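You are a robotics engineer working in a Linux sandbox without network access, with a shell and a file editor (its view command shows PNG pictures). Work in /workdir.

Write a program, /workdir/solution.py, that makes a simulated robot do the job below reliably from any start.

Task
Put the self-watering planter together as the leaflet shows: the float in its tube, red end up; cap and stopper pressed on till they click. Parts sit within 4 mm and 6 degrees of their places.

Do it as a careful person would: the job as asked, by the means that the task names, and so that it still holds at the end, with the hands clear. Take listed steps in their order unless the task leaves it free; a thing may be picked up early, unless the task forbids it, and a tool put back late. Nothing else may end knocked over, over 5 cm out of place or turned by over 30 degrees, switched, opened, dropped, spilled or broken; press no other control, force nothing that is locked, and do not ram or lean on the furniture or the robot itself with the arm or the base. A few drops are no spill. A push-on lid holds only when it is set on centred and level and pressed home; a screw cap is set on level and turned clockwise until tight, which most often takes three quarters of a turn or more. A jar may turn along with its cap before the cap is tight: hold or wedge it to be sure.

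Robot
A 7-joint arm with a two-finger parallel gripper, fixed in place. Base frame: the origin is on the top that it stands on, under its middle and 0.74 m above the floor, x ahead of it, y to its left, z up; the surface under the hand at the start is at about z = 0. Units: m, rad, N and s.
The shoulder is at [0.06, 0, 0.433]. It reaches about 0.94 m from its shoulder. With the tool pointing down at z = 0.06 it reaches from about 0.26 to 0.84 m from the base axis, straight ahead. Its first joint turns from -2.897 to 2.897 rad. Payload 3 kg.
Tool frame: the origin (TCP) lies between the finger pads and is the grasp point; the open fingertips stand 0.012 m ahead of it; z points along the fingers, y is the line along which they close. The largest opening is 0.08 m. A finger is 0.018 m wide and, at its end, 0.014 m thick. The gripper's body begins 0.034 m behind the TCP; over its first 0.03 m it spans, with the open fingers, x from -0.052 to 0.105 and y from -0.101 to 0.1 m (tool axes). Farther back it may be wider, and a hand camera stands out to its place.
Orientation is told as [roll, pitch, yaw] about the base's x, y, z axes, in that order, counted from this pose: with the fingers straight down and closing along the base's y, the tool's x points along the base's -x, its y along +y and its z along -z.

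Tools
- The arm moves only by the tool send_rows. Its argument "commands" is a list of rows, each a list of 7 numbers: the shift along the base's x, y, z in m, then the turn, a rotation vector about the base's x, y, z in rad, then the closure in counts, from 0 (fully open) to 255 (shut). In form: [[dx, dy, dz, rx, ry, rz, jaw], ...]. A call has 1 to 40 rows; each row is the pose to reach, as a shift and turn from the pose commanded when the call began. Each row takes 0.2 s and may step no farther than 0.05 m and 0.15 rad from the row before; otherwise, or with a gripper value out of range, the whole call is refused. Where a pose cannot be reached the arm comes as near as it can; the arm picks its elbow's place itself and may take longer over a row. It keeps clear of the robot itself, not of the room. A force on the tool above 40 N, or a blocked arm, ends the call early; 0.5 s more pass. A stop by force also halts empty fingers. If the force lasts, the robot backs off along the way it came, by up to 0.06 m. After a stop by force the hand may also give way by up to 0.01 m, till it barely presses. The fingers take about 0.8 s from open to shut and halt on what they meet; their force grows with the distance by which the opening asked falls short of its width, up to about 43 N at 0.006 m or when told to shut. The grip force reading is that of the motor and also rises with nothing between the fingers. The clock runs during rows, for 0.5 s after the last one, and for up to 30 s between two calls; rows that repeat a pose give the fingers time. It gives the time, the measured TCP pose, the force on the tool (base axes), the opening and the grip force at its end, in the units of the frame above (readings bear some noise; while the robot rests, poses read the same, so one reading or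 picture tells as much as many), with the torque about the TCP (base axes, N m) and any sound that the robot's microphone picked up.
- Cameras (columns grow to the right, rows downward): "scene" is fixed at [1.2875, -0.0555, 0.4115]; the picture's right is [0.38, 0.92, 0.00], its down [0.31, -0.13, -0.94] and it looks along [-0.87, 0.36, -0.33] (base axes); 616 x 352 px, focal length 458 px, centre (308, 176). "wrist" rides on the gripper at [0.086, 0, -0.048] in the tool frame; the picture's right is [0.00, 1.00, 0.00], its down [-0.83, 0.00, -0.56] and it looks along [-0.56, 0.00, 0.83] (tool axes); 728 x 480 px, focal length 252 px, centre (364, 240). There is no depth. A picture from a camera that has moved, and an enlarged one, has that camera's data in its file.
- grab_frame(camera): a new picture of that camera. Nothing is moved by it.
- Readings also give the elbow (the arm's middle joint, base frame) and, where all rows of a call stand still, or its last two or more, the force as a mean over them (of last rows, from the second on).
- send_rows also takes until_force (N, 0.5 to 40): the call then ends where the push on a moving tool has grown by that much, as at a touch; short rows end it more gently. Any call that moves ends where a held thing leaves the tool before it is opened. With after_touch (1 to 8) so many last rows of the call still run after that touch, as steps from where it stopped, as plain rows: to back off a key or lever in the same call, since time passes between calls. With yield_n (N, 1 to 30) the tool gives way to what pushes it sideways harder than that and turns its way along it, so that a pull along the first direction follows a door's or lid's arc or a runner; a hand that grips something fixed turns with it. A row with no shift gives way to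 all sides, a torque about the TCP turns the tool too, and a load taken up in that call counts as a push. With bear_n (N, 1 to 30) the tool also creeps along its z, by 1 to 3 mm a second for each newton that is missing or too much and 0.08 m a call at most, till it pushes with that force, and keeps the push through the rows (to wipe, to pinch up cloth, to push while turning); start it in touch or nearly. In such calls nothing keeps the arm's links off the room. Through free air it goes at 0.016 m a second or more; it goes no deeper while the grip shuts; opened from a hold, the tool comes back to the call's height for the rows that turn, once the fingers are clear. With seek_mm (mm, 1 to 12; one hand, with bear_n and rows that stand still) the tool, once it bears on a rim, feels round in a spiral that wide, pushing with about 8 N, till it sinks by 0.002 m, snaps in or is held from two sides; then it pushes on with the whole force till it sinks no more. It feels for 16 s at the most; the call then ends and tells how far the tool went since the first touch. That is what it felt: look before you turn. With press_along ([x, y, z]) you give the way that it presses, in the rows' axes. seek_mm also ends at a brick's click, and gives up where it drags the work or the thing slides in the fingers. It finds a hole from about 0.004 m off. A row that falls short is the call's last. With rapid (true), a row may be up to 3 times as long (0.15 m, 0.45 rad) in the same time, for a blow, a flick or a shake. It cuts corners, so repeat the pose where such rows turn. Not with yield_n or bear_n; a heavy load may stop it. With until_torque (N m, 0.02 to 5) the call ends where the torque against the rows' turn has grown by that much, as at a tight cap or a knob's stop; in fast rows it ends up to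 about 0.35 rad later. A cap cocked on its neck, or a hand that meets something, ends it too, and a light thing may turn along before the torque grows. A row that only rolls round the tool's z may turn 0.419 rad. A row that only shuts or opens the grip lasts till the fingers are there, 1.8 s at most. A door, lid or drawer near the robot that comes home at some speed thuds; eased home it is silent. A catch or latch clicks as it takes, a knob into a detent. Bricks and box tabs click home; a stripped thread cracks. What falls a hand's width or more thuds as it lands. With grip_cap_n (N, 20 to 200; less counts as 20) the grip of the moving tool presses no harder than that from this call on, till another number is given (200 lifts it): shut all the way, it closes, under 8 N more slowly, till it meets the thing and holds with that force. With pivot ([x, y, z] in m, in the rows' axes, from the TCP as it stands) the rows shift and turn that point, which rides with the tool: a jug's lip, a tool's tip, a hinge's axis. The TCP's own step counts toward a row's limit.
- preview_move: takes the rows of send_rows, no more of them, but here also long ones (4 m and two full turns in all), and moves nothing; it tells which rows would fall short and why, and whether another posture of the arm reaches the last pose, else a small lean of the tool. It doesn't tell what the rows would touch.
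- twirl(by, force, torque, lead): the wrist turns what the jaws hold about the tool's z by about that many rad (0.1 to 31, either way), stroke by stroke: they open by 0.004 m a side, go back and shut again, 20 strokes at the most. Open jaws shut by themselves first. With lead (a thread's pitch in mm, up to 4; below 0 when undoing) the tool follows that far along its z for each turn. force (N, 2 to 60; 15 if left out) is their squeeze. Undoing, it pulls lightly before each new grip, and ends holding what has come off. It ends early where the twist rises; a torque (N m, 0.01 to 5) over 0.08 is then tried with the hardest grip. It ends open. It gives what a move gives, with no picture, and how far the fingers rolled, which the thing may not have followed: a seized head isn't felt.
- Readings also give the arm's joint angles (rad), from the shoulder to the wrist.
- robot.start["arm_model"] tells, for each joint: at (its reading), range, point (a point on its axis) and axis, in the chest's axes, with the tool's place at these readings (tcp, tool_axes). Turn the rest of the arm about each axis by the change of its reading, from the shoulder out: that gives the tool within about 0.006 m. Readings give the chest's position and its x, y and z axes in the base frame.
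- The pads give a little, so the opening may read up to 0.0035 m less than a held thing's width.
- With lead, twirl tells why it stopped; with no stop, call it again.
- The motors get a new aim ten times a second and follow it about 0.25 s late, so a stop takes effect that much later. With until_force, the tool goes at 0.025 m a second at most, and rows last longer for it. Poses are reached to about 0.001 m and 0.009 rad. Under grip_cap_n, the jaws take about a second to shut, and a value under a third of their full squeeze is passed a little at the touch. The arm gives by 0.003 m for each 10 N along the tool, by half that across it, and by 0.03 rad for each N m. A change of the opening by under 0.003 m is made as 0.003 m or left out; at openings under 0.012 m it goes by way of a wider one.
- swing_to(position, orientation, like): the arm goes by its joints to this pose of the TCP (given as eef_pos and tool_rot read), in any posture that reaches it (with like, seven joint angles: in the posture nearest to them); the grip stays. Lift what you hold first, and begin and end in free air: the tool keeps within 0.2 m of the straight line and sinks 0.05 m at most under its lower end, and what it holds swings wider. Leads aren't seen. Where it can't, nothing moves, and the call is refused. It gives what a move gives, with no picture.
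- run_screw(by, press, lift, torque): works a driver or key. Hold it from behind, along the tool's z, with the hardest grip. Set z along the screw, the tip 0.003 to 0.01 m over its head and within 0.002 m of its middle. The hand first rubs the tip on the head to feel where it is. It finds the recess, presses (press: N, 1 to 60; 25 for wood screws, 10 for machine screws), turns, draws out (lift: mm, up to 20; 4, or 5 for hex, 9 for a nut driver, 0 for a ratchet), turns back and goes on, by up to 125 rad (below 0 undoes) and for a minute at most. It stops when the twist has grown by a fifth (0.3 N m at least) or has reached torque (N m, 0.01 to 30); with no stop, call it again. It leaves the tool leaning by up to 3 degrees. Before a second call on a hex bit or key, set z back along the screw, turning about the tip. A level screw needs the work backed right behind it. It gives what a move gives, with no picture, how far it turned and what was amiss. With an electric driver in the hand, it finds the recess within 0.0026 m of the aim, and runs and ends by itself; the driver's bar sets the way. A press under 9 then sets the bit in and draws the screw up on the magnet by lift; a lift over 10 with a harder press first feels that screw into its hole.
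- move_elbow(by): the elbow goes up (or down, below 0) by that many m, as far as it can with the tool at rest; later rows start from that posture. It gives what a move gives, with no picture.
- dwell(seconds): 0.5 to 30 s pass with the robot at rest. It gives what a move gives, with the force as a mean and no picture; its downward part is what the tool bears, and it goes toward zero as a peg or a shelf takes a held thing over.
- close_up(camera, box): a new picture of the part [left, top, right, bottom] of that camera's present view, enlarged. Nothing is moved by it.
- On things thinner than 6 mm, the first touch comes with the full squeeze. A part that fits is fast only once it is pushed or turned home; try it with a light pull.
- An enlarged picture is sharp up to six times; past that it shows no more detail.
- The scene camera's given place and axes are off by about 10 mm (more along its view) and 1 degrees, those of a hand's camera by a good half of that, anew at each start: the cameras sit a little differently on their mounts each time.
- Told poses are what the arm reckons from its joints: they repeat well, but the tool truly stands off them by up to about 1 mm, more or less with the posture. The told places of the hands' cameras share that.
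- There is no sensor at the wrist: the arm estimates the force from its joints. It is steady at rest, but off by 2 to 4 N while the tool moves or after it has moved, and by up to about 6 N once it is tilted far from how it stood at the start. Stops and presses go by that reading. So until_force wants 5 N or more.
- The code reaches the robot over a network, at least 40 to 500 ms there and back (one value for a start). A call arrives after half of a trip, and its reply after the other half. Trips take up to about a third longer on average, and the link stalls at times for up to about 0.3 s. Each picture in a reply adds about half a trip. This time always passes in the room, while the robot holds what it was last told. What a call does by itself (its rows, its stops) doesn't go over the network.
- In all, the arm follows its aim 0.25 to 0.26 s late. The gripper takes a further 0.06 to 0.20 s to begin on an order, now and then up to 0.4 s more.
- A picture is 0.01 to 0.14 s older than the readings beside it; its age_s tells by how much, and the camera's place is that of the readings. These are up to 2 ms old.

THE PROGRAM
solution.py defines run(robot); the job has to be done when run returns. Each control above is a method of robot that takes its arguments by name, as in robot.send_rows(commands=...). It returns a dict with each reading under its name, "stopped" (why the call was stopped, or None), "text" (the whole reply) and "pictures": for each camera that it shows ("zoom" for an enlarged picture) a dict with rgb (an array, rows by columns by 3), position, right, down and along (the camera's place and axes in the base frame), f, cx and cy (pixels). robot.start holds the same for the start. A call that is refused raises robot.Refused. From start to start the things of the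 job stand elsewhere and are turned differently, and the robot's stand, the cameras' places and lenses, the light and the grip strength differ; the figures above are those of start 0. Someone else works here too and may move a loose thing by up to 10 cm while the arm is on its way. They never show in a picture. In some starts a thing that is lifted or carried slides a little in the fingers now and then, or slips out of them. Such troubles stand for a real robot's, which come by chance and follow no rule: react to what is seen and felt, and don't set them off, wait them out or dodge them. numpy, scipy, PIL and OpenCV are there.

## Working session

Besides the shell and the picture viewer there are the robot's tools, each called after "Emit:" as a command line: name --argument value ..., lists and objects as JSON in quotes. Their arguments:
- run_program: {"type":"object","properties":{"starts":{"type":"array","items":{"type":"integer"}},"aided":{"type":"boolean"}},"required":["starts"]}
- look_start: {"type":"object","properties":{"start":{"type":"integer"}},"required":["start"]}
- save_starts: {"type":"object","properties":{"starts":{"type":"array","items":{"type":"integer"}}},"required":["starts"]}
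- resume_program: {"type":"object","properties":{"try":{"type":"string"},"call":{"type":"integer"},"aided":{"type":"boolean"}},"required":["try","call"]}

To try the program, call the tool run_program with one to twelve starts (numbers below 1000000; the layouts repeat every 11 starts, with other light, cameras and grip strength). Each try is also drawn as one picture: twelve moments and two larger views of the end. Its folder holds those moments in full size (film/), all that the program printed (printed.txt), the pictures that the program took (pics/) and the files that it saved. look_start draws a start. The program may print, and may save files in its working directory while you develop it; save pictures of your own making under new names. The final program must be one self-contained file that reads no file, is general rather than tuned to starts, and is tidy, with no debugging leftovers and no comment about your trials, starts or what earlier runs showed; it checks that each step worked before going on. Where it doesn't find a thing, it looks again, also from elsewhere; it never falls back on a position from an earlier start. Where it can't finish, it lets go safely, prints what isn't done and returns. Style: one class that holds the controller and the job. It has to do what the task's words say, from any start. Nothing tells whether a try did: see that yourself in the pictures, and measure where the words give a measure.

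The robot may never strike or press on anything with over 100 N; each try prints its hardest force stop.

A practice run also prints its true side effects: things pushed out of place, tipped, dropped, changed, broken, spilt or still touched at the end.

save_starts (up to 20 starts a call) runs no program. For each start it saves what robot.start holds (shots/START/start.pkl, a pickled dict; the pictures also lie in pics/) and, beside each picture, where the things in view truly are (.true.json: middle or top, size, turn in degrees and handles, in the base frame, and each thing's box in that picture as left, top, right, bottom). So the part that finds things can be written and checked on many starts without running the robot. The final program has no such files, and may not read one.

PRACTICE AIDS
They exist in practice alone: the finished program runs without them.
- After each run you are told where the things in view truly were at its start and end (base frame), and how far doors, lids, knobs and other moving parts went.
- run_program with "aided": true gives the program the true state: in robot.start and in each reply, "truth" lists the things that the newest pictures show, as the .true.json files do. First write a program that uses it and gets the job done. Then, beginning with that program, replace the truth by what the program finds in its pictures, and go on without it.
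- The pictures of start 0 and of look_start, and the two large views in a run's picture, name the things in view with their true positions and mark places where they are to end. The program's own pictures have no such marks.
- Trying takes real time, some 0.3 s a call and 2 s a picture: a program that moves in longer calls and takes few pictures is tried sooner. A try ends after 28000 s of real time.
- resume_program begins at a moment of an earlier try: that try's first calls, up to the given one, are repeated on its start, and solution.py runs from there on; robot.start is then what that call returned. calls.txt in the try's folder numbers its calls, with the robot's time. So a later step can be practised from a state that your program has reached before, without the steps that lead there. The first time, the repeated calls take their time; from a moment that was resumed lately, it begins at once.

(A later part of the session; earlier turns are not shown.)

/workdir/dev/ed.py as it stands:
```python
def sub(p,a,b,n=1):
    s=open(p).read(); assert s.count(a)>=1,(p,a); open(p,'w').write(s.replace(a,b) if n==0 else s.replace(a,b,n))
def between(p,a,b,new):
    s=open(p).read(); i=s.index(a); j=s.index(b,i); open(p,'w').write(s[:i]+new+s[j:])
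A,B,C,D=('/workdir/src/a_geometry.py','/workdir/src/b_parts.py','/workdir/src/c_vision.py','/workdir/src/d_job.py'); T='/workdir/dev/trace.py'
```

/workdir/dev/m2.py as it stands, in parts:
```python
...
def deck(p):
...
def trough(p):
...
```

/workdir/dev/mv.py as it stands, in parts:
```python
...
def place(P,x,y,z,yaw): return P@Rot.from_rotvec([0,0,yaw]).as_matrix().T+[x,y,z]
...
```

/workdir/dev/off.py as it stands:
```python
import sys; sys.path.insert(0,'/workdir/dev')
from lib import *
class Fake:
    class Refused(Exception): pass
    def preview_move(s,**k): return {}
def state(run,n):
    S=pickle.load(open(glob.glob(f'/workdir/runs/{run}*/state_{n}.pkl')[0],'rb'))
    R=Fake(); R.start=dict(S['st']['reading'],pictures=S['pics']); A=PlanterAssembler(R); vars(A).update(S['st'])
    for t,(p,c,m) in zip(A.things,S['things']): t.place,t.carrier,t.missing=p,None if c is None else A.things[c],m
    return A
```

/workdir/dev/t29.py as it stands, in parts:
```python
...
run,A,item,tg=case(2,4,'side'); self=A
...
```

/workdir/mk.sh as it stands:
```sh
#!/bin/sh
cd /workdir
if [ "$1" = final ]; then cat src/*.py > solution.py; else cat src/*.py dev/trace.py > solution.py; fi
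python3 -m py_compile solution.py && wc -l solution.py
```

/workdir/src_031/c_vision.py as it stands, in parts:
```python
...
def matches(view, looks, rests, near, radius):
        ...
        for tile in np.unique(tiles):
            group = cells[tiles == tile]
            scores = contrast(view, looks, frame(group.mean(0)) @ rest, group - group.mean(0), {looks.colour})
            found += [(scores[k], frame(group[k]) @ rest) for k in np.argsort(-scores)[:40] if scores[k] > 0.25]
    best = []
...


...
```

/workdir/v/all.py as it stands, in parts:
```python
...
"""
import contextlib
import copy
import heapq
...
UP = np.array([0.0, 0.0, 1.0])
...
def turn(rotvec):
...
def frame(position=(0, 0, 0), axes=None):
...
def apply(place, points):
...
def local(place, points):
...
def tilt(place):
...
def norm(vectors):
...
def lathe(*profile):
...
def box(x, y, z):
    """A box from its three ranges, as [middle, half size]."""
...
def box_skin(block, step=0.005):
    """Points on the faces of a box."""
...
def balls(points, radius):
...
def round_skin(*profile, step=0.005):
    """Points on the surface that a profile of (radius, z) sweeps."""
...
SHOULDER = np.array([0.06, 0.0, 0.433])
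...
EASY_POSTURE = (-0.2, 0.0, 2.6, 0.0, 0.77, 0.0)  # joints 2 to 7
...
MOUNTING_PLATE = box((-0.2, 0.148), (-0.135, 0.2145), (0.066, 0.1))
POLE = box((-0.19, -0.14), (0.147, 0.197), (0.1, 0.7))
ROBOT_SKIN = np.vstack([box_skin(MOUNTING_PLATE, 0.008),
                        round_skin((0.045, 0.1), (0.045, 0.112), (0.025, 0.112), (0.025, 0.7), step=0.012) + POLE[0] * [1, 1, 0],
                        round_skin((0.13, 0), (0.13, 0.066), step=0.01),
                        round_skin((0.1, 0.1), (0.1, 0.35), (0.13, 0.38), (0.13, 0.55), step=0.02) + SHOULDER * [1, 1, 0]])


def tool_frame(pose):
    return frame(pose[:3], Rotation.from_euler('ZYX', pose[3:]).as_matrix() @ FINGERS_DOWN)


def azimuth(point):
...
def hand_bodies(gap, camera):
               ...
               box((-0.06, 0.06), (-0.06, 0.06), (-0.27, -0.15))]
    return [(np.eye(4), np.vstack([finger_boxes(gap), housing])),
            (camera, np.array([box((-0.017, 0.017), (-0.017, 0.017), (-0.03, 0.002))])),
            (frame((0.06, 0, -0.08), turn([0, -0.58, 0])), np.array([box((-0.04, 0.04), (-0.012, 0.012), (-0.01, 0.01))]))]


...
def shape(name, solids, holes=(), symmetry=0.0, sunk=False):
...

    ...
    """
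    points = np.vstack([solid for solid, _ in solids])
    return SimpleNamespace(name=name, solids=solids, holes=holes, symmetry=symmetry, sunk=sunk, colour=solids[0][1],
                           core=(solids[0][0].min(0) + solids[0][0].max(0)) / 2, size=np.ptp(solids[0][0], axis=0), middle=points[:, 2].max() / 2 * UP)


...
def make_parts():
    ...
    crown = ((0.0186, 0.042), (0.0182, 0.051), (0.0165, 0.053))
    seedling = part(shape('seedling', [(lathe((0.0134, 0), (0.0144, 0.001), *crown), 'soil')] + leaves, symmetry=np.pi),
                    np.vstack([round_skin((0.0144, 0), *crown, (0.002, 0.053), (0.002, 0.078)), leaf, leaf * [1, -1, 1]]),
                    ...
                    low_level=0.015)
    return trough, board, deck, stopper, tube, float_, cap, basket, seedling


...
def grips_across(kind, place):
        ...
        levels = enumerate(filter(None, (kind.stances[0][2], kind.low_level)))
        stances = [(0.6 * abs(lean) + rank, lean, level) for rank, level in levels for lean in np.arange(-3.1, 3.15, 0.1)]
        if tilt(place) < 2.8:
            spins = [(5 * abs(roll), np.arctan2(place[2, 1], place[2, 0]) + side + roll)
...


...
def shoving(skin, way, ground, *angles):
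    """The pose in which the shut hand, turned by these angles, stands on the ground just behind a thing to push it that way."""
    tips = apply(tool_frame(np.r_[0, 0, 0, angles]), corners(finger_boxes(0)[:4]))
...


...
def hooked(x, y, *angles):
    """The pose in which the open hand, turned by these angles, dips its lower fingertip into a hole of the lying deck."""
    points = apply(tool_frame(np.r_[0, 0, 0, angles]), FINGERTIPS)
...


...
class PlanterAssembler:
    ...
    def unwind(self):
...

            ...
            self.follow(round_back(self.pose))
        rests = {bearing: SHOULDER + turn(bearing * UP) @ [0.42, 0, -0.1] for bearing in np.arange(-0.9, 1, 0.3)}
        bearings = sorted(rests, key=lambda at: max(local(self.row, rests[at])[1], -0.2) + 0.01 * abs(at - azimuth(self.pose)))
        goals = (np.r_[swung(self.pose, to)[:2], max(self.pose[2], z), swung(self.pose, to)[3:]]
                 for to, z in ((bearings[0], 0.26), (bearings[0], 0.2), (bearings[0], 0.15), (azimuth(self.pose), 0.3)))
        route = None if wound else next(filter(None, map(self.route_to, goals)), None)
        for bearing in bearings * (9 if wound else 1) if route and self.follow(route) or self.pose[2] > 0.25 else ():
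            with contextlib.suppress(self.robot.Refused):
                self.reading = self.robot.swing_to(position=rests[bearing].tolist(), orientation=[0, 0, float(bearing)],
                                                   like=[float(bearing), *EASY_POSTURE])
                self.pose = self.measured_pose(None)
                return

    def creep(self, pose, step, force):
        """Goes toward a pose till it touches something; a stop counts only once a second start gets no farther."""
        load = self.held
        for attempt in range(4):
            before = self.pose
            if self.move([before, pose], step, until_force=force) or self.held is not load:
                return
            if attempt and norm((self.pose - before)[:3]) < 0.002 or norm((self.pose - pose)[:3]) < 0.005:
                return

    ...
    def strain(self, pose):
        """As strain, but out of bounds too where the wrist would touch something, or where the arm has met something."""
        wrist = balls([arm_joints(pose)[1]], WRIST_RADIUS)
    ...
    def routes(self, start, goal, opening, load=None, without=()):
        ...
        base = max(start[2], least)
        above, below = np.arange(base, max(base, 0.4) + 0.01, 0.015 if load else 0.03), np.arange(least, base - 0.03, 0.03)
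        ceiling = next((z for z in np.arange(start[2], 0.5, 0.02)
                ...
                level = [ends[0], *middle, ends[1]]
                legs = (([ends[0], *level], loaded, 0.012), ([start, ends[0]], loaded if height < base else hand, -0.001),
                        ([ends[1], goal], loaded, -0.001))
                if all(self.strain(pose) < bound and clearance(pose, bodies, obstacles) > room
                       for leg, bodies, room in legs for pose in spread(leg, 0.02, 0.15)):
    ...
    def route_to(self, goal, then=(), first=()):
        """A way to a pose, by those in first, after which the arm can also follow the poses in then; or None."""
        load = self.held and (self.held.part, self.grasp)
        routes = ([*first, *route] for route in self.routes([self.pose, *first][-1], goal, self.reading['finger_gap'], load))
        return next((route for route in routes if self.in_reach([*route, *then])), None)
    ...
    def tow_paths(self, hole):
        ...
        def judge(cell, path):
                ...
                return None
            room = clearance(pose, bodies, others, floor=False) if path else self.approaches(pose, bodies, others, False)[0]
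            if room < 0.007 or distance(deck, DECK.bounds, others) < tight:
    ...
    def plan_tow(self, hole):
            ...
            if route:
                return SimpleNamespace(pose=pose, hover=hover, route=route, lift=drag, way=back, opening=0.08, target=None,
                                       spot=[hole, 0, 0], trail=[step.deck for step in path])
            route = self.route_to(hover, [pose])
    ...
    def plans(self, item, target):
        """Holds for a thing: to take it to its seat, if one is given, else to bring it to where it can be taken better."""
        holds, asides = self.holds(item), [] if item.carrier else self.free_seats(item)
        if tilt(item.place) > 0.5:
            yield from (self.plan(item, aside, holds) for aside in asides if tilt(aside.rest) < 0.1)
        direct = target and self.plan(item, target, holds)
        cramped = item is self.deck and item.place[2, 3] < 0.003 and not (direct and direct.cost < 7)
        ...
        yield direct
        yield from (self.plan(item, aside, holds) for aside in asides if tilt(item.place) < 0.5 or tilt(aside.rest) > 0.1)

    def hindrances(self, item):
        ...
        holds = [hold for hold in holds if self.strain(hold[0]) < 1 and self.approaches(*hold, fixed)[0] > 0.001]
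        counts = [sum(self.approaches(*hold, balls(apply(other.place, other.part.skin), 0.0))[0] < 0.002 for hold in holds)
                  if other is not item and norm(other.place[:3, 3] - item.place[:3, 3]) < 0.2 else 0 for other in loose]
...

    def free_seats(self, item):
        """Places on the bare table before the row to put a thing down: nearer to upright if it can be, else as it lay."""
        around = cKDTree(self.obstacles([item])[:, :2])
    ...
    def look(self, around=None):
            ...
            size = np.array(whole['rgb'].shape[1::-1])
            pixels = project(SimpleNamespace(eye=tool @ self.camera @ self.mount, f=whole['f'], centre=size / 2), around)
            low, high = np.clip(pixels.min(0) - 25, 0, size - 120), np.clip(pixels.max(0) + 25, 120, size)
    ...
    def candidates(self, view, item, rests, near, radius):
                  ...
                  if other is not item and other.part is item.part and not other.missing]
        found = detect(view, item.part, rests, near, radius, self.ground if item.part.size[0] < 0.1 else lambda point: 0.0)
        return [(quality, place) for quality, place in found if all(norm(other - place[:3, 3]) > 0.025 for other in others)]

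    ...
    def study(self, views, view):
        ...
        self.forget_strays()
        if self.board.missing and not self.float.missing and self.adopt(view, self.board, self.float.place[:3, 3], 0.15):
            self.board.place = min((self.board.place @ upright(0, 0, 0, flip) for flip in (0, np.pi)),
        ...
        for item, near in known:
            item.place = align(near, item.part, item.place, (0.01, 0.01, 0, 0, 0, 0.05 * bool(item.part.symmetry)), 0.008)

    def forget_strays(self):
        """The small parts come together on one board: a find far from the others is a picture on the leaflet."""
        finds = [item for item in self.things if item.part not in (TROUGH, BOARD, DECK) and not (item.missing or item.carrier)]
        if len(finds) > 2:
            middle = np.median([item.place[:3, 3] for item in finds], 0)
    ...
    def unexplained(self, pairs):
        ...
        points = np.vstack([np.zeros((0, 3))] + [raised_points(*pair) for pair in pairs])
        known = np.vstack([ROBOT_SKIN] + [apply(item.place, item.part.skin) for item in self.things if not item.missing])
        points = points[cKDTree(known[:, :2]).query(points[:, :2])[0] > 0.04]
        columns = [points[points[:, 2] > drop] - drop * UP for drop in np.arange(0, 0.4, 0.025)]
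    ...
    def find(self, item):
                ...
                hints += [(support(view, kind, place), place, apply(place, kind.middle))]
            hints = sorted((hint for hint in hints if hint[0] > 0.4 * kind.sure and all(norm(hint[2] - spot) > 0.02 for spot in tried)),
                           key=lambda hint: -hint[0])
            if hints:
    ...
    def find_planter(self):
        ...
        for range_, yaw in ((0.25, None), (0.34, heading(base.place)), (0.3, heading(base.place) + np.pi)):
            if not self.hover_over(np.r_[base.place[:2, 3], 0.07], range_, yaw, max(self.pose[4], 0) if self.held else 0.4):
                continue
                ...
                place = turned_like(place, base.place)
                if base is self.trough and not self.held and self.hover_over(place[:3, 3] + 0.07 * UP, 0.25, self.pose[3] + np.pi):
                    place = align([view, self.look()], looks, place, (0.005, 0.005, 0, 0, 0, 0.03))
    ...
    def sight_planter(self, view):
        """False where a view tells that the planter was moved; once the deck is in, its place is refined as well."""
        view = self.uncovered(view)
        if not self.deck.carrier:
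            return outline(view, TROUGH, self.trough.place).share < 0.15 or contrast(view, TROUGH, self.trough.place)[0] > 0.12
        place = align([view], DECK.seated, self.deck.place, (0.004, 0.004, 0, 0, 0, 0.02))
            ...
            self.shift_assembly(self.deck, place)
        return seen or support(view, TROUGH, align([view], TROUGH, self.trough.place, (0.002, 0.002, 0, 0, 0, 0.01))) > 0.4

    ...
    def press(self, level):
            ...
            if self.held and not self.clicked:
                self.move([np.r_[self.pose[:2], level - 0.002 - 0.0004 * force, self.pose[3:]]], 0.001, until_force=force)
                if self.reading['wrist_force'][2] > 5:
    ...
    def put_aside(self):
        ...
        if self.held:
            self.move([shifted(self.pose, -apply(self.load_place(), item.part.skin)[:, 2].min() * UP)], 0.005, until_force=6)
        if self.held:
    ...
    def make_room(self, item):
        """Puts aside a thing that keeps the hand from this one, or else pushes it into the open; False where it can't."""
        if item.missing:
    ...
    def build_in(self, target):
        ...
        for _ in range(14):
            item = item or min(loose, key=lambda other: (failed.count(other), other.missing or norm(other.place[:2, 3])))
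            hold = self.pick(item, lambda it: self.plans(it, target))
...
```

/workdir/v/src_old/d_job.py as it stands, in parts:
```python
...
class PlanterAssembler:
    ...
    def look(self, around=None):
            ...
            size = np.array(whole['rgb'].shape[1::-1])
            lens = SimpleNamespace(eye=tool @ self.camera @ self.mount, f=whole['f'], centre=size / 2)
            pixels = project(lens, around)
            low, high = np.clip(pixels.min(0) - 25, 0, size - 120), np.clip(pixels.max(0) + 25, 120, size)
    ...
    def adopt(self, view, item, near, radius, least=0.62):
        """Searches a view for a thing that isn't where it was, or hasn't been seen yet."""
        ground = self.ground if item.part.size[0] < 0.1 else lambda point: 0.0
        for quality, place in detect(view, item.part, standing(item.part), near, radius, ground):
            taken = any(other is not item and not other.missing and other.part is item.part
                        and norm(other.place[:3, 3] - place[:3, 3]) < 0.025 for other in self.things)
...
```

```bash
cd /workdir; cat src/c_vision.py
```

```text
# ---------------------------------------------------------------- vision

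# How much a pixel looks like a colour, from its log(red/green), log(blue/green) and brightness.
COLOURS = {
    'teal': lambda r, b, v: ramp(r, -0.04, -0.2) * ramp(b, 0.33, 0.22) * ramp(b, -0.3, -0.18),
    'clay': lambda r, b, v: ramp(r + 0.35 * b, 0.05, 0.12) * ramp(r - b, 0.25, 0.5) * ramp(r, 0.85, 0.7),
    'wood': lambda r, b, v: ramp(r - b, 0.08, 0.2) * ramp(r, 0.3, 0.24) * ramp(r, -0.04, 0.02),
    'blue': lambda r, b, v: ramp(r, -0.2, -0.45) * ramp(b, 0.15, 0.3),
    'green': lambda r, b, v: ramp(r, -0.04, -0.16) * ramp(b, -0.1, -0.24),
    'red': lambda r, b, v: ramp(r, 0.5, 0.9),
    'pink': lambda r, b, v: ramp(r + b, 0.08, 0.25),
    'black': lambda r, b, v: ramp(v, 85, 45) * ramp(abs(r - b), 0.45, 0.2) * ramp(abs(r), 0.3, 0.15),
    'rubber': lambda r, b, v: ramp(v, 110, 70),
    'soil': lambda r, b, v: ramp(r + 0.35 * b, 0.09, 0.17) * ramp(r + b, -0.32, -0.16) * ramp(v, 115, 75),
    'neutral': lambda r, b, v: ramp(abs(r + 0.01), 0.06, 0.025) * ramp(abs(b - 0.025), 0.07, 0.035) * ramp(v, 60, 85),
    'smoke': lambda r, b, v: ramp(b - r, -0.2, 0.0) * ramp(b - r, 0.35, 0.22) * ramp(v, 45, 70),
}
HAZE = np.array([119, 132, 137])


def colour_cast(rgb):
    """The gains that make the nearly grey pixels of a picture grey."""
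    pixels = rgb[::4, ::4].reshape(-1, 3) + 1.0
    grey = pixels[(np.ptp(pixels, axis=1) < 0.22 * pixels.max(1)) & (pixels.min(1) > 70)]
    return 1 / np.median(grey / grey.mean(1, keepdims=True), axis=0)


def make_view(picture, gains, mount):
    """A picture with its camera; told is the camera's given frame, eye the corrected one."""
    axes = np.stack([picture['right'], picture['down'], picture['along']], 1)
    told = frame(picture['position'], Rotation.from_matrix(axes).as_matrix())
    exposure = np.clip(165 / np.percentile(picture['rgb'][::4, ::4].mean(-1), 85), 1, 2)
    height, width = picture['rgb'].shape[:2]
    return SimpleNamespace(rgb=(picture['rgb'] * gains * exposure).astype(np.float32), told=told, eye=told @ mount,
                           f=picture['f'], centre=np.array([picture['cx'], picture['cy']]) - 0.5, maps={},
                           grain=np.sqrt(max(1.0, picture['f'] / 252)), depth=np.full((height // 4, width // 4), 9.0))


def screened(view, bodies):
    """The view, knowing what the bodies (frame, boxes) hide from it."""
    rows, columns = view.depth.shape
    directions = rays(view, np.stack(np.meshgrid(np.arange(columns), np.arange(rows)), -1) * 4 + 1.5)
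    depth = np.full(view.depth.shape, 9.0)
    for place, boxes in bodies:
        start, along = local(place, view.eye[:3, 3]), directions @ place[:3, :3] + 1e-9
        for middle, half in boxes:
            a, b = (middle - half - start) / along, (middle + half - start) / along
            enter, leave = np.minimum(a, b).max(-1), np.maximum(a, b).min(-1)
            depth = np.minimum(depth, np.where((enter < leave) & (enter > 0), enter, 9.0))
    return SimpleNamespace(**{**vars(view), 'depth': np.minimum(view.depth, cv2.erode(depth, np.ones((3, 3))))})


def rays(view, pixels):
    slope = (pixels - view.centre) / view.f
    return np.concatenate([slope, np.ones_like(slope[..., :1])], -1) @ view.eye[:3, :3].T


def project(view, points):
    seen = local(view.eye, points)
    return view.centre + view.f * seen[..., :2] / np.maximum(seen[..., 2:], 0.005)


def in_sight(view, points):
    pixels, depth = project(view, points), local(view.eye, points)[..., 2]
    limit = np.array(view.rgb.shape[1::-1])
    cell = (np.clip(pixels, 0, limit - 1) // 4).astype(int)
    inside = ((pixels > 5) & (pixels < limit - 6)).all(-1)
    return inside & (depth > 0.02) & (depth < view.depth[cell[..., 1], cell[..., 0]])


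def sample(image, pixels):
    flat = pixels.reshape(-1, 2).astype(np.float32)
    padded = np.resize(flat, (len(flat) // 1024 + 1, 1024, 2))
    values = cv2.remap(image, padded, None, cv2.INTER_LINEAR, borderMode=cv2.BORDER_REPLICATE)
    return values.reshape(-1, *image.shape[2:])[:len(flat)].reshape(*pixels.shape[:-1], *image.shape[2:])


def likeness(view, colour):
    if not view.maps:
        smooth = view.maps['smooth'] = cv2.GaussianBlur(view.rgb, (0, 0), 0.6 * view.grain)
        log = np.log(smooth + 6)
        view.maps['tones'] = log[..., 0] - log[..., 1], log[..., 2] - log[..., 1], smooth.mean(-1)
    if colour not in view.maps:
        view.maps[colour] = COLOURS[colour](*view.maps['tones']).astype(np.float32)
    return view.maps[colour]


def veiled(inside, outside):
    """How much colours look like their neighbours seen through the clear tube."""
    seen, expected = (step - 0.7 * step.mean(-1, keepdims=True) for step in (inside - outside, 0.55 * (HAZE - outside)))
    return np.maximum(2 * (seen * expected).sum(-1) / (norm(seen) ** 2 + norm(expected) ** 2 + 10), 0)


def blinded(view, colours, things):
    """The view, blind to these colours where they belong to the things, given as (looks, place)."""
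    for looks, place in things:
        for solid, colour in looks.solids:
            if colour in colours:
                hull = cv2.convexHull(project(view, apply(place, solid)).round().astype(np.int32))
                cv2.polylines(cv2.fillConvexPoly(likeness(view, colour), hull, 0), [hull], True, 0, 3)
    return view


def polygon_sides(polygon):
    """Length and outward normal of each side."""
    sides = np.roll(polygon, -1, 0) - polygon
    lengths = norm(sides) + 1e-9
    normals = sides[:, ::-1] * [1, -1] / lengths[:, None]
    return lengths, normals * np.sign(((polygon - polygon.mean(0)) * normals).sum())


def within(polygon, pixels):
    return ((pixels[:, None] - polygon) * polygon_sides(polygon)[1]).sum(-1).max(1) < 0.5


def outline(view, looks, place, count=140):
    """A silhouette as far as it is in sight: its points, their outward normals in the picture and their colours."""
    loops = []
    for solid, colour in looks.solids:
        points = apply(place, solid)
        hull = cv2.convexHull(project(view, points).astype(np.float32), returnPoints=False)[:, 0]
        loops.append((points[hull], colour, None))
    covers = [project(view, loop[0]) for loop in loops]
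    for rims in looks.holes:
        for rim, other in (rims, rims[::-1]):
            loops.append((apply(place, rim), looks.colour, project(view, apply(place, other))))
    spacing = sum(polygon_sides(cover)[0].sum() for cover in covers) / count
    out = []
    for index, (loop, colour, opening) in enumerate(loops):
        lengths, normals = polygon_sides(project(view, loop))
        ends = np.cumsum(lengths)
        along = np.arange(spacing / 2, ends[-1], spacing)
        side = np.searchsorted(ends, along)
        share = ((ends[side] - along) / lengths[side])[:, None]
        points, normals = loop[side] * share + np.roll(loop, -1, 0)[side] * (1 - share), normals[side]
        pixels, keep = project(view, points), np.ones(len(side), bool)
        for other, cover in enumerate(covers):
            if other != (index if opening is None else 0) and loops[other][1] not in ('clear', 'glass'):
                keep &= ~within(cover, pixels)
        if opening is not None:
            keep, normals = keep & within(opening, pixels), -normals
        if looks.sunk and index == 0:
            keep &= ((project(view, points + 0.007 * UP) - pixels) * normals).sum(1) > 0
        out.append((points[keep], normals[keep], np.full(keep.sum(), colour)))
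    points, normals, colours = (np.concatenate(column) for column in zip(*out))
    seen = in_sight(view, points)
    return SimpleNamespace(points=points[seen], normals=normals[seen], colours=colours[seen],
                           share=seen.sum() / max(len(seen), 1))


def find_edges(view, line, reach):
    """How far (pixels) the picture's edge lies from each point of an outline, up to reach (m); nan where none shows."""
    pitch = view.grain / 2
    steps = int(max(reach * view.f / np.median(local(view.eye, line.points)[:, 2]) / pitch, 3)) + 6
    offsets = np.arange(-steps, steps + 1) * pitch
    pixels = project(view, line.points)[:, None] + offsets[:, None] * line.normals[:, None]
    sideways = 3 * pitch * line.normals[:, None, ::-1] * [1, -1]
    profile = sum(sample(view.rgb, pixels + k * sideways) for k in (-1, 0, 1)) / 3
    slope = norm(profile[:, 8:-4] - profile[:, 4:-8])
    change = np.ones_like(slope)
    for colour in set(line.colours) & COLOURS.keys():
        like = sample(likeness(view, colour), pixels[line.colours == colour])
        change[line.colours == colour] = (like[:, :-12] + like[:, 2:-10] - like[:, 12:] - like[:, 10:-2]) / 2
    glass = line.colours == 'glass'
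    change[glass] = veiled(profile[glass, :-12], profile[glass, 12:]) - 0.2
    offsets = offsets[6:-6]
    peak = np.zeros(slope.shape, bool)
    peak[:, 1:-1] = (slope[:, 1:-1] >= slope[:, :-2]) & (slope[:, 1:-1] > slope[:, 2:])
    merit = (peak & (change > 0.3) & (slope > 7)) * change * np.sqrt(slope) * (1 - 0.5 * abs(offsets) / offsets[-1])
    rows, best = np.arange(len(slope)), np.clip(merit.argmax(1), 1, len(offsets) - 2)
    before, at, after = (slope[rows, best + k] for k in (-1, 0, 1))
    fine = 0.5 * (before - after) / np.minimum(before - 2 * at + after, -1e-6)
    return np.where(merit.max(1) > 0, offsets[best] + pitch * fine, np.nan)


def support(view, looks, place):
    """The share of a silhouette that the picture bears out; it counts less where little of it is in sight."""
    line = outline(view, looks, place)
    own = line.colours != 'clear'
    if own.sum() < 12:
        return 0.0
    slack = max(view.grain, 0.001 * view.f / local(view.eye, place[:3, 3])[2])
    return np.mean(abs(find_edges(view, line, 0.0012)[own]) < slack) * min(1, line.share / 0.6)


def edge_terms(view, looks, place, reach):
    """Misfits of an outline, the points they belong to, and how a shift of each point changes its misfit."""
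    line = outline(view, looks, place)
    if len(line.points) < 10:
        return np.zeros(0), np.zeros((0, 3)), np.zeros((0, 3))
    misfit = find_edges(view, line, reach)
    found = np.isfinite(misfit)
    seen, normals = local(view.eye, line.points[found]), line.normals[found]
    gradient = np.c_[normals, -(normals * seen[:, :2]).sum(1) / seen[:, 2]] * view.f / seen[:, 2:]
    return misfit[found] / view.grain, line.points[found], gradient @ view.eye[:3, :3].T / view.grain


def motion_terms(points, gradient, pivot):
    gradient = gradient @ pivot[:3, :3]
    return np.c_[gradient, np.cross(local(pivot, points), gradient)]


def nudged(place, pivot, step):
    return pivot @ frame(step[:3], turn(step[3:])) @ np.linalg.inv(pivot) @ place


def robust_step(terms, misfit, give, moved, scale):
    """One reweighted least-squares step; give is how far each unknown is expected to stray from where it began."""
    terms, step = terms * give, np.zeros(len(give))
    for _ in range(5):
        weighted = terms.T / (1 + ((misfit - terms @ step) / scale) ** 2)
        step = np.linalg.solve(weighted @ terms + np.eye(len(give)), weighted @ misfit - moved / (give + 1e-12))
    return step * give


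def align(views, looks, place, give, reach=0.004, pivot=None):
    """Moves a silhouette onto the edges in the views, by shifts and turns in the pivot's frame."""
    pivot = upright(*apply(place, looks.middle)) if pivot is None else pivot
    if looks.name != 'seedling':
        return pulled(views, looks, place, give, reach, pivot)
    fits = (pulled(views, looks, place @ upright(0, 0, 0, flip), give, reach, pivot) for flip in (0, np.pi))
    return max(fits, key=lambda fit: sum(support(view, looks, fit) for view in views))


def pulled(views, looks, place, give, reach, pivot):
    give, moved = np.array(give, float), np.zeros(6)
    for share in (1, 0.7, 0.4, 0.2, 0.1):
        terms = [edge_terms(view, looks, place, reach * share) for view in views]
        misfit, points, gradient = map(np.concatenate, zip(*terms))
        if len(misfit) > 10:
            step = robust_step(motion_terms(points, gradient, pivot), misfit, give, moved,
                               max(0.4, np.median(abs(misfit))))
            place, moved = nudged(place, pivot, step), moved + step
    return place


def contrast(view, looks, place, shifts=np.zeros((1, 3)), colours=None):
    """How much more a silhouette has its colours inside than outside, for each shift of it."""
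    line = outline(view, looks, place, 60)
    margin = 0.8 * search_step(looks) * line.normals @ view.eye[:3, :2].T
    total, seen = np.zeros(len(shifts)), np.zeros(len(shifts))
    for colour in set(line.colours) & (colours or COLOURS.keys()):
        like, own = likeness(view, colour), line.colours == colour
        points = shifts[:, None] + line.points[own]
        step = sample(like, project(view, points - margin[own])) - sample(like, project(view, points + margin[own]))
        visible = in_sight(view, points)
        total, seen = total + (step * visible).sum(1), seen + visible.sum(1)
    return total / np.maximum(seen, max(12, 0.6 * (line.colours == looks.colour).sum() / max(line.share, 0.01)))


def search_step(looks):
    return np.clip(np.sort(looks.size)[1] / 10, 0.002, 0.008)


def colour_scores(view, looks, rest, grid):
    """How well a part that lies so suits the picture's colours at each point of a grid."""
    inner = (0.8 * looks.solids[0][0] + 0.2 * looks.core)[::len(looks.solids[0][0]) // 12 + 1]
    filled = sample(likeness(view, looks.colour), project(view, grid[:, None] + apply(rest, inner))).mean(1)
    cells, scores = np.argsort(-filled)[:min((filled > 0.4).sum(), 5000)], np.zeros(len(grid))
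    tiles = np.unique(grid[cells] // max(0.08, looks.size[0]), axis=0, return_inverse=True)[1].ravel()
    for tile in np.unique(tiles):
        group = grid[cells[tiles == tile]]
        scores[cells[tiles == tile]] = contrast(view, looks, frame(group.mean(0)) @ rest, group - group.mean(0), {looks.colour})
    return scores


def glass_scores(view, looks, rest, grid):
    return glass_fill([view], looks, grid + apply(rest, looks.core), Rotation.from_matrix([rest[:3, :3]] * len(grid))) - 0.2


def matches(view, looks, rests, near, radius):
    """The few places whose silhouettes suit the picture best; rests are the ways to lie at x = y = 0."""
    score, step = (glass_scores, 0.004) if looks.colour == 'glass' else (colour_scores, search_step(looks))
    line = np.arange(-radius, radius + step, step)
    grid = np.stack(np.meshgrid(near[0] + line, near[1] + line, [0.0]), -1).reshape(-1, 3)
    grid = grid[(abs(project(view, grid + rests[0][2, 3] * UP) - view.centre) < 1.3 * view.centre).all(1)]
    scores, best = np.array([score(view, looks, rest, grid) for rest in rests if len(grid)]), []
    while len(best) < 5 and scores.max(initial=0) > 0.25:
        index, cell = np.unravel_index(scores.argmax(), scores.shape)
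        best.append(frame(grid[cell]) @ rests[index])
        for row, rest in zip(scores, rests):
            row[norm(grid + apply(rest, looks.core) - apply(best[-1], looks.core)) < 6 * step] = 0
    return best


def settled(view, looks, place, level):
    """A place moved along the line of sight till its origin is at that level."""
    ray = apply(place, looks.core) - view.eye[:3, 3]
    return frame(ray * (level - place[2, 3]) / ray[2]) @ place


def right_way(views, looks, place):
    """The place, turned end for end or upside down where the part's holes or its mouth tell so."""
    if looks.holes:
        turned = place @ upright(0, 0, 0, np.pi)
        gain = max(contrast(view, looks, turned)[0] for view in views) - max(contrast(view, looks, place)[0] for view in views)
        return turned if gain > 0.015 else place
    if looks is CAP:
        flipped = place @ frame(2 * looks.middle, turn([0, np.pi, 0]))
        facing, averted = sorted((place, flipped), key=lambda option: local(option, views[-1].eye[:3, 3])[2])
        return facing if support(views[-1], CAP_MOUTH, facing) > 0.5 else averted
    return place


def detect(view, looks, rests, near, radius, ground=lambda point: 0.0):
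    """(support, place) of whatever resembles a part, the best first; ground gives the level under a point."""
    found = []
    for place in matches(view, looks, [frame(ground(near) * UP) @ rest for rest in rests], near, radius):
        place = settled(view, looks, place, place[2, 3] + ground(place[:3, 3]) - ground(near))
        if looks.symmetry and looks.size[0] < 1.2 * looks.size[1]:
            place = max((place @ upright(0, 0, 0, spin) for spin in np.arange(12) * np.pi / 12),
                        key=lambda spun: contrast(view, looks, spun)[0])
        give = (0.01, 0.01, 0.008 * (looks.size[0] > 0.1), 0, 0, 0.2 if looks.symmetry or tilt(place) > 0.5 else 0)
        place = align([view], looks, place, give, max(0.004, 0.04 * looks.size[0]))
        if looks.holes:
            place = align([view], looks, right_way([view], looks, place), give)
        found.append((support(view, looks, place), place))
    return sorted(found, key=lambda entry: -entry[0])


def fill(views, looks, middles, turns):
    """How well a part fills its colours in the views, for many places of its first solid's middle and many turns."""
    total, core = 0, looks.core
    for index, (solid, colour) in enumerate(looks.solids):
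        if colour in COLOURS:
            skin = solid[::len(solid) // 24 | 1] - solid.mean(0)
            outward = skin / np.maximum(np.ptp(solid, axis=0), 0.01)
            outward *= search_step(looks) / norm(outward)[:, None]
            points = np.vstack([0.5 * skin, skin - 0.7 * outward, skin + 1.5 * outward]) + solid.mean(0) - core
            points = middles[:, None] + points @ turns.as_matrix().transpose(0, 2, 1)
            weights = np.repeat([0.4, 1, -0.7], len(skin)) / len(skin) * (0.4 if index else 1)
            for view in views:
                total += np.where(in_sight(view, points), sample(likeness(view, colour), project(view, points)), 0.4) @ weights
    return total


def glass_fill(views, looks, middles, turns):
    """The same for the clear tube: by the veil inside its outline, and by its opaque collar."""
    axes, total = turns.apply(UP), 0
    radius, length = looks.size[1:] / 2
    angles = np.r_[np.tile([1.57, -1.57], 8), -0.6, 0, 0.6, 2.54, 3.14, 3.74][:, None]
    stations = np.r_[np.repeat([-0.85, -0.65, -0.45, -0.2, 0.3, 0.48, 0.66, 0.85], 2), 1, 1, 1, -1, -1, -1][:, None]
    for view in views:
        sight = unit(middles - view.eye[:3, 3])
        side = unit(np.cross(axes, sight))
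        along, front = np.cross(sight, side), np.cross(axes, side)
        outward = np.cos(angles) * along[:, None] + np.sin(angles) * side[:, None]
        radial = unit(outward - (outward * axes[:, None]).sum(-1, keepdims=True) * axes[:, None])
        rim = middles[:, None] + length * stations * axes[:, None] + radius * radial
        inside, outside = (sample(likeness(view, 'smooth'), project(view, rim + step * outward)) for step in (-0.003, 0.002))
        total += np.where(in_sight(view, rim), veiled(inside, outside), 0.25).mean(1)
        band = np.cos(angles[-6:-3] * 1.7) * front[:, None] + np.sin(angles[-6:-3] * 1.7) * side[:, None]
        for level, reach, weight in ((0.004, 0.015, 0.3), (-0.004, radius, -0.1), (0.012, radius, -0.1)):
            points = (middles + level * axes)[:, None] + reach * band
            total += weight * sample(likeness(view, 'neutral'), project(view, points)).mean(1)
    return total


def snug(views, looks, hints):
    """The place in which a part best fills its colours, at any level and attitude near the hints' lines of sight."""
    rng, eye, starts = np.random.default_rng(0), views[0].eye[:3, 3], np.resize(hints, (12000, 4, 4))
    sights = starts[:, :3, :3] @ looks.core + starts[:, :3, 3] - eye
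    middles = eye + sights * (rng.uniform(0.003, 0.12, (len(starts), 1)) - eye[2]) / sights[:, 2:]
    turns = Rotation.from_matrix(starts[:, :3, :3])
    for kept in np.geomspace(600, 50, 14).astype(int):
        count = len(middles)
        sizes = 10 ** rng.uniform(-1.5, 0, (2, count, 1)) * (np.arange(count) > kept)[:, None]
        middles = middles + sizes[0] * rng.normal(0, 4 * search_step(looks), (count, 3))
        turns = Rotation.from_rotvec(sizes[1] * rng.normal(0, 0.4 if looks.holes else 2, (count, 3))) * turns
        scores = (glass_fill if looks.colour == 'glass' else fill)(views, looks, middles, turns)
        best = np.resize(np.argsort(-scores)[:kept], 2500)
        middles, turns = middles[best], turns[best]
    return frame(middles[0], turns[0].as_matrix()) @ frame(-looks.core)


def locate(views, looks, hints, ground):
    """(support, place) of a find that is fitted to several views: resting as a hint has it, or else freely.

    A place counts less where the part is upside down, or hasn't the ground right under it.
    """
    points, core = np.vstack([solid for solid, _ in looks.solids]), frame(looks.core)

    def quality(place):
        aloft = abs(apply(place, points)[:, 2].min() - ground(apply(place, looks.core)))
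        doubt = 0.15 * ramp(aloft, 0.002, 0.007) + max(0, -place[2, 2]) * (0.2 if looks.middle[2] > 0.03 else 0.03)
        return np.mean([support(view, looks, place) for view in views]) - doubt

    fits = [align(views, looks, place, (0.005, 0.005, 0, 0, 0, 0.1 * (looks.symmetry or tilt(place) > 0.5)), 0.006)
            for place in hints]
    rated, free = [(quality(place), place) for place in fits], snug(views, looks, hints)
    for flip in (0,) if looks.holes else (0, np.pi):
        start = free @ core @ frame(axes=turn([0, flip, 0])) @ np.linalg.inv(core)
        place = align(views, looks, start, (0.004, 0.004, 0.004, 0.1, 0.1, 0.1), 1.5 * search_step(looks))
        rated.append((quality(place) - 0.06, place))
    place = max(rated, key=lambda entry: entry[0])[1]
    return np.mean([support(view, looks, place) for view in views]), right_way(views, looks, place)


def pad_terms(view, reach):
    """The misfits of the open pads' tips and outer edges, and how a motion of the camera changes them."""
    bare = SimpleNamespace(**{**vars(view), 'depth': view.depth + 9})
    misfit, points, gradient = edge_terms(bare, OPEN_PADS, view.tool, reach)
    crisp = (abs(local(view.tool, points)) > PAD_CORNER - [-1, 1e-5, 1e-5]).any(1)
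    return misfit[crisp], -motion_terms(points, gradient, view.eye)[crisp]


def calibrate(sightings, mount):
    """Fits the camera's mount to the open fingers and to things, with their places; sightings are (thing, its views)."""
    give = np.concatenate([[0.005] * 3, [0.01] * 3] + [
        [0.01, 0.01, 0.0001, 0, 0, 0.05 if thing.part.symmetry else 0] for thing, _ in sightings])
    moved = np.zeros(len(give))
    for reach in (0.012, 0.008, 0.005, 0.003, 0.002, 0.001, 0.001):
        terms, misfits = [], []
        for index, (thing, views) in enumerate(sightings, 1):
            for view in views:
                view.eye = view.told @ mount
                misfit, points, gradient = edge_terms(view, thing.part, thing.place, reach)
                rows = np.zeros((len(misfit), len(give)))
                rows[:, :6] = -motion_terms(points, gradient, view.eye)
                rows[:, 6 * index:6 * index + 6] = motion_terms(points, gradient, thing.place)
                terms.append(rows)
                misfits.append(misfit)
        for misfit, rows in (pad_terms(view, reach) for view in sightings[0][1]):
            terms.append(np.pad(rows, ((0, 0), (0, len(give) - 6))))
            misfits.append(misfit)
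        misfit = np.concatenate(misfits)
        step = robust_step(np.vstack(terms), misfit, give, moved, max(0.5, 1.5 * np.median(abs(misfit))))
        moved += step
        mount = mount @ frame(step[:3], turn(step[3:6]))
        for (thing, _), own in zip(sightings, step[6:].reshape(-1, 6)):
            thing.place = nudged(thing.place, thing.place, own)
    return mount


def raised_points(first, second):
    """Points of textured things that stand above the table, from two views side by side."""
    greys = [np.clip(view.rgb.mean(-1), 0, 255).astype(np.uint8) for view in (first, second)]
    clear = [cv2.resize((view.depth > 8).astype(np.uint8), greys[0].shape[::-1]) for view in (first, second)]
    sift = cv2.SIFT_create(contrastThreshold=0.015, edgeThreshold=15)
    (spots_a, marks_a), (spots_b, marks_b) = map(sift.detectAndCompute, greys, clear)
    if min(len(spots_a), len(spots_b)) < 2 or norm(second.eye[:3, 3] - first.eye[:3, 3]) < 0.03:
        return np.zeros((0, 3))
    pairs = [a for a, b in cv2.BFMatcher().knnMatch(marks_a, marks_b, k=2) if a.distance < 0.75 * b.distance]
    ray_a = rays(first, np.reshape([spots_a[pair.queryIdx].pt for pair in pairs], (-1, 2)))
    ray_b = rays(second, np.reshape([spots_b[pair.trainIdx].pt for pair in pairs], (-1, 2)))
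    base, across = second.eye[:3, 3] - first.eye[:3, 3], np.cross(ray_a, ray_b)
    depth = (np.cross(base, ray_b) * across).sum(1) / (norm(across) ** 2 + 1e-12)
    miss = abs(across @ base) / (norm(across) + 1e-12)
    points = first.eye[:3, 3] + depth[:, None] * ray_a
    points = points[(depth > 0.1) & (depth < 0.7) & (miss < 0.006 * depth) & (points[:, 2] > 0.02)]
    return points[cKDTree(points).query_ball_point(points, 0.03, return_length=True) > 3]
```

```bash
cd /workdir; python3 - <<'E'
exec(open('dev/ed.py').read())
between(A,"ROBOT_SKIN = np.vstack(","\n\ndef tool_frame",'''ROBOT_SKIN = np.vstack([
    box_skin(MOUNTING_PLATE, 0.008),
    round_skin((0.045, 0.1), (0.045, 0.112), (0.025, 0.112), (0.025, 0.7), step=0.012) + POLE[0] * [1, 1, 0],
    round_skin((0.13, 0), (0.13, 0.066), step=0.01),
    round_skin((0.1, 0.1), (0.1, 0.35), (0.13, 0.38), (0.13, 0.55), step=0.02) + SHOULDER * [1, 1, 0]])
''')
sub(A,'''    return [(np.eye(4), np.vstack([finger_boxes(gap), housing])),
            (camera, np.array([box((-0.017, 0.017), (-0.017, 0.017), (-0.03, 0.002))])),
            (frame((0.06, 0, -0.08), turn([0, -0.58, 0])), np.array([box((-0.04, 0.04), (-0.012, 0.012), (-0.01, 0.01))]))]''',
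'''    lens = box((-0.017, 0.017), (-0.017, 0.017), (-0.03, 0.002))
    bracket = box((-0.04, 0.04), (-0.012, 0.012), (-0.01, 0.01))
    return [(np.eye(4), np.vstack([finger_boxes(gap), housing])), (camera, lens[None]),
            (frame((0.06, 0, -0.08), turn([0, -0.58, 0])), bracket[None])]''')
sub(B,'''    points = np.vstack([solid for solid, _ in solids])
    return SimpleNamespace(name=name, solids=solids, holes=holes, symmetry=symmetry, sunk=sunk, colour=solids[0][1],
                           core=(solids[0][0].min(0) + solids[0][0].max(0)) / 2, size=np.ptp(solids[0][0], axis=0), middle=points[:, 2].max() / 2 * UP)''',
'''    (first, colour), height = solids[0], max(solid[:, 2].max() for solid, _ in solids)
    return SimpleNamespace(name=name, solids=solids, holes=holes, symmetry=symmetry, sunk=sunk, colour=colour,
                           core=(first.min(0) + first.max(0)) / 2, size=np.ptp(first, axis=0), middle=height / 2 * UP)''')
between(B,"    seedling = part(shape(","    return trough, board",'''    plug = round_skin((0.0144, 0), *crown, (0.002, 0.053), (0.002, 0.078))
    under_leaves = ((0, 0.8, 0.041), (0.15, 0.87, 0.041), (0.3, 0.73, 0.041), (1, 0.66, 0.043), (9, 0.0, 0.0485))
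    seedling = part(shape('seedling', [(lathe((0.0134, 0), (0.0144, 0.001), *crown), 'soil')] + leaves, symmetry=np.pi),
                    np.vstack([plug, leaf, leaf * [1, -1, 1]]),
                    shape('seedling', [(lathe(*crown), 'soil')] + leaves, symmetry=np.pi),
                    sure=0.55, stances=under_leaves, low_level=0.015)
''')
sub(B,"stances = [(0.6 * abs(lean) + rank, lean, level) for rank, level in levels for lean in np.arange(-3.1, 3.15, 0.1)]","stances = [(0.6 * abs(lean) + rank, lean, level)\n                   for rank, level in levels for lean in np.arange(-3.1, 3.15, 0.1)]")
sub(B,"The pose in which the shut hand, turned by these angles, stands on the ground just behind a thing to push it that way.","The pose in which the shut hand, turned by these angles, stands just behind a thing to push it that way.")
sub(B,"The pose in which the open hand, turned by these angles, dips its lower fingertip into a hole of the lying deck.","The pose in which the open hand, turned by these angles, dips one fingertip into a hole of the lying deck.")
sub(C,'''        group = grid[cells[tiles == tile]]
        scores[cells[tiles == tile]] = contrast(view, looks, frame(group.mean(0)) @ rest, group - group.mean(0), {looks.colour})''','''        group = cells[tiles == tile]
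        middle = grid[group].mean(0)
        scores[group] = contrast(view, looks, frame(middle) @ rest, grid[group] - middle, {looks.colour})''')
sub(C,"    return glass_fill([view], looks, grid + apply(rest, looks.core), Rotation.from_matrix([rest[:3, :3]] * len(grid))) - 0.2","    turns = Rotation.from_matrix([rest[:3, :3]] * len(grid))\n    return glass_fill([view], looks, grid + apply(rest, looks.core), turns) - 0.2")
sub(C,'''        gain = max(contrast(view, looks, turned)[0] for view in views) - max(contrast(view, looks, place)[0] for view in views)
        return turned if gain > 0.015 else place''','''        before, after = (max(contrast(view, looks, option)[0] for view in views) for option in (place, turned))
        return turned if after > before + 0.015 else place''')
sub(C,"                total += np.where(in_sight(view, points), sample(likeness(view, colour), project(view, points)), 0.4) @ weights","                like = sample(likeness(view, colour), project(view, points))\n                total += np.where(in_sight(view, points), like, 0.4) @ weights")
sub(C,"        inside, outside = (sample(likeness(view, 'smooth'), project(view, rim + step * outward)) for step in (-0.003, 0.002))","        inside, outside = (sample(likeness(view, 'smooth'), project(view, rim + step * outward))\n                           for step in (-0.003, 0.002))")
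sub(C,"Fits the camera's mount to the open fingers and to things, with their places; sightings are (thing, its views).","Fits the camera's mount to the open fingers and to things, and their places too; sightings: (thing, views).")
between(D,"        rests = {bearing: SHOULDER","    def creep(self",'''        rests = {bearing: SHOULDER + turn(bearing * UP) @ [0.42, 0, -0.1] for bearing in np.arange(-0.9, 1, 0.3)}
        here = azimuth(self.pose)
        bearings = sorted(rests, key=lambda at: max(local(self.row, rests[at])[1], -0.2) + 0.01 * abs(at - here))
        goals = (np.r_[swung(self.pose, to)[:2], max(self.pose[2], z), swung(self.pose, to)[3:]]
                 for to, z in ((bearings[0], 0.26), (bearings[0], 0.2), (bearings[0], 0.15), (here, 0.3)))
        route = None if wound else next(filter(None, map(self.route_to, goals)), None)
        if route and self.follow(route) or self.pose[2] > 0.25:
            any(self.swing(rests[bearing], bearing) for bearing in bearings * (9 if wound else 1))

    def swing(self, position, bearing):
        """Goes by the joints to an easy posture; False where the arm finds no way there."""
        try:
            self.reading = self.robot.swing_to(position=position.tolist(), orientation=[0, 0, float(bearing)],
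                                               like=[float(bearing), *EASY_POSTURE])
        except self.robot.Refused:
            return False
        self.pose = self.measured_pose(None)
        return True

''')
sub(D,'''            any(self.swing(rests[bearing], bearing) for bearing in bearings * (9 if wound else 1))
''','''            for bearing in bearings * (9 if wound else 1):
                if self.swing(rests[bearing], bearing):
                    break
''')
sub(A,"import contextlib\n","")
sub(D,"As strain, but out of bounds too where the wrist would touch something, or where the arm has met something.","As strain, but out of bounds too where the wrist would touch something, or the arm has met something.")
sub(D,"        above, below = np.arange(base, max(base, 0.4) + 0.01, 0.015 if load else 0.03), np.arange(least, base - 0.03, 0.03)","        above = np.arange(base, max(base, 0.4) + 0.01, 0.015 if load else 0.03)\n        below = np.arange(least, base - 0.03, 0.03)")
sub(D,'''                legs = (([ends[0], *level], loaded, 0.012), ([start, ends[0]], loaded if height < base else hand, -0.001),
                        ([ends[1], goal], loaded, -0.001))''','''                legs = (([ends[0], *level], loaded, 0.012),
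                        ([start, ends[0]], loaded if height < base else hand, -0.001),
                        ([ends[1], goal], loaded, -0.001))''')
sub(D,'''        load = self.held and (self.held.part, self.grasp)
        routes = ([*first, *route] for route in self.routes([self.pose, *first][-1], goal, self.reading['finger_gap'], load))''','''        start, load = [self.pose, *first][-1], self.held and (self.held.part, self.grasp)
        routes = ([*first, *route] for route in self.routes(start, goal, self.reading['finger_gap'], load))''')
sub(D,"            room = clearance(pose, bodies, others, floor=False) if path else self.approaches(pose, bodies, others, False)[0]","            room = (clearance(pose, bodies, others, floor=False) if path\n                    else self.approaches(pose, bodies, others, floor=False)[0])")
sub(D,'''way=back, opening=0.08, target=None,
                                       spot=''','''way=back, opening=0.08,
                                       target=None, spot=''')
sub(D,"Holds for a thing: to take it to its seat, if one is given, else to bring it to where it can be taken better.","Holds for a thing: to take it to its seat, if one is given, or to where it can be taken better.")
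sub(D,"        yield from (self.plan(item, aside, holds) for aside in asides if tilt(item.place) < 0.5 or tilt(aside.rest) > 0.1)","        yield from (self.plan(item, aside, holds) for aside in asides\n                    if tilt(item.place) < 0.5 or tilt(aside.rest) > 0.1)")
between(D,"        counts = [sum(self.approaches(*hold, balls","    def free_seats",'''        near = [other for other in loose if other is not item and norm((other.place - item.place)[:3, 3]) < 0.2]
        counts = [sum(self.approaches(*hold, skin)[0] < 0.002 for hold in holds)
                  for skin in (balls(apply(other.place, other.part.skin), 0.0) for other in near)]
        return [near[index] for index in np.argsort(counts)[::-1] if counts[index]]

''')
sub(D,"Places on the bare table before the row to put a thing down: nearer to upright if it can be, else as it lay.","Places on the bare table before the row to put a thing down: more upright if it can be, else as it lay.")
sub(D,"            pixels = project(SimpleNamespace(eye=tool @ self.camera @ self.mount, f=whole['f'], centre=size / 2), around)","            lens = SimpleNamespace(eye=tool @ self.camera @ self.mount, f=whole['f'], centre=size / 2)\n            pixels = project(lens, around)")
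sub(D,'''        found = detect(view, item.part, rests, near, radius, self.ground if item.part.size[0] < 0.1 else lambda point: 0.0)
        return [(quality, place) for quality, place in found if all(norm(other - place[:3, 3]) > 0.025 for other in others)]''','''        ground = self.ground if item.part.size[0] < 0.1 else lambda point: 0.0
        return [(quality, place) for quality, place in detect(view, item.part, rests, near, radius, ground)
                if all(norm(other - place[:3, 3]) > 0.025 for other in others)]''')
sub(D,"        if self.board.missing and not self.float.missing and self.adopt(view, self.board, self.float.place[:3, 3], 0.15):","        if (self.board.missing and not self.float.missing\n                and self.adopt(view, self.board, self.float.place[:3, 3], 0.15)):")
sub(D,"            item.place = align(near, item.part, item.place, (0.01, 0.01, 0, 0, 0, 0.05 * bool(item.part.symmetry)), 0.008)","            give = (0.01, 0.01, 0, 0, 0, 0.05 * bool(item.part.symmetry))\n            item.place = align(near, item.part, item.place, give, 0.008)")
sub(D,"        finds = [item for item in self.things if item.part not in (TROUGH, BOARD, DECK) and not (item.missing or item.carrier)]","        finds = [item for item in self.things\n                 if item.part not in (TROUGH, BOARD, DECK) and not (item.missing or item.carrier)]")
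sub(D,"        known = np.vstack([ROBOT_SKIN] + [apply(item.place, item.part.skin) for item in self.things if not item.missing])\n        points = points[cKDTree(known[:, :2])","        known = [apply(item.place, item.part.skin) for item in self.things if not item.missing]\n        points = points[cKDTree(np.vstack([ROBOT_SKIN, *known])[:, :2])")
sub(D,'''            hints = sorted((hint for hint in hints if hint[0] > 0.4 * kind.sure and all(norm(hint[2] - spot) > 0.02 for spot in tried)),
                           key=lambda hint: -hint[0])''','''            hints = [hint for hint in sorted(hints, key=lambda hint: -hint[0])
                     if hint[0] > 0.4 * kind.sure and all(norm(hint[2] - spot) > 0.02 for spot in tried)]''')
sub(D,"            if not self.hover_over(np.r_[base.place[:2, 3], 0.07], range_, yaw, max(self.pose[4], 0) if self.held else 0.4):","            lean = max(self.pose[4], 0) if self.held else 0.4\n            if not self.hover_over(np.r_[base.place[:2, 3], 0.07], range_, yaw, lean):")
sub(D,"                if base is self.trough and not self.held and self.hover_over(place[:3, 3] + 0.07 * UP, 0.25, self.pose[3] + np.pi):","                if (base is self.trough and not self.held\n                        and self.hover_over(place[:3, 3] + 0.07 * UP, 0.25, self.pose[3] + np.pi)):")
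sub(D,'''        view = self.uncovered(view)
        if not self.deck.carrier:
            return outline(view, TROUGH, self.trough.place).share < 0.15 or contrast(view, TROUGH, self.trough.place)[0] > 0.12''','''        view, trough = self.uncovered(view), self.trough.place
        if not self.deck.carrier:
            return outline(view, TROUGH, trough).share < 0.15 or contrast(view, TROUGH, trough)[0] > 0.12''')
sub(D,"            self.move([shifted(self.pose, -apply(self.load_place(), item.part.skin)[:, 2].min() * UP)], 0.005, until_force=6)","            height = apply(self.load_place(), item.part.skin)[:, 2].min()\n            self.move([shifted(self.pose, -height * UP)], 0.005, until_force=6)")
sub(D,"        return seen or support(view, TROUGH, align([view], TROUGH, self.trough.place, (0.002, 0.002, 0, 0, 0, 0.01))) > 0.4","        return seen or support(view, TROUGH, align([view], TROUGH, trough, (0.002, 0.002, 0, 0, 0, 0.01))) > 0.4")
sub(D,"                self.move([np.r_[self.pose[:2], level - 0.002 - 0.0004 * force, self.pose[3:]]], 0.001, until_force=force)","                aim = np.r_[self.pose[:2], level - 0.002 - 0.0004 * force, self.pose[3:]]\n                self.move([aim], 0.001, until_force=force)")
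sub(D,"Puts aside a thing that keeps the hand from this one, or else pushes it into the open; False where it can't.","Puts aside what keeps the hand from a thing, or else pushes the thing into the open; False if it can't.")
sub(D,"            item = item or min(loose, key=lambda other: (failed.count(other), other.missing or norm(other.place[:2, 3])))","            item = item or min(loose, key=lambda it: (failed.count(it), it.missing or norm(it.place[:2, 3])))")
E
for f in src/*.py; do awk -v f=$f 'length>120{print f":"NR": "$0}' $f; done; ./mk.sh; cd dev; python3 t50.py 033_start29; python3 - <<'E'
from off import *
A=state('044_start30',207)
it=[t for t in A.things if t.part is SEEDLING and not t.carrier][0]; print(A.hindrances(it))
E
```

```text
2133 solution.py
033_start29 26
  deck [0.01 0.28] 0.12 7s hold 1.9 [ 0.01  0.28  0.02  4.44 -0.12  0.  ] bend -0.22 lift 8 [0.   0.01 0.1  0.   0.   0.  ] rel [ 0.31  0.27  0.08  4.1  -0.12  0.  ] True
[]
```

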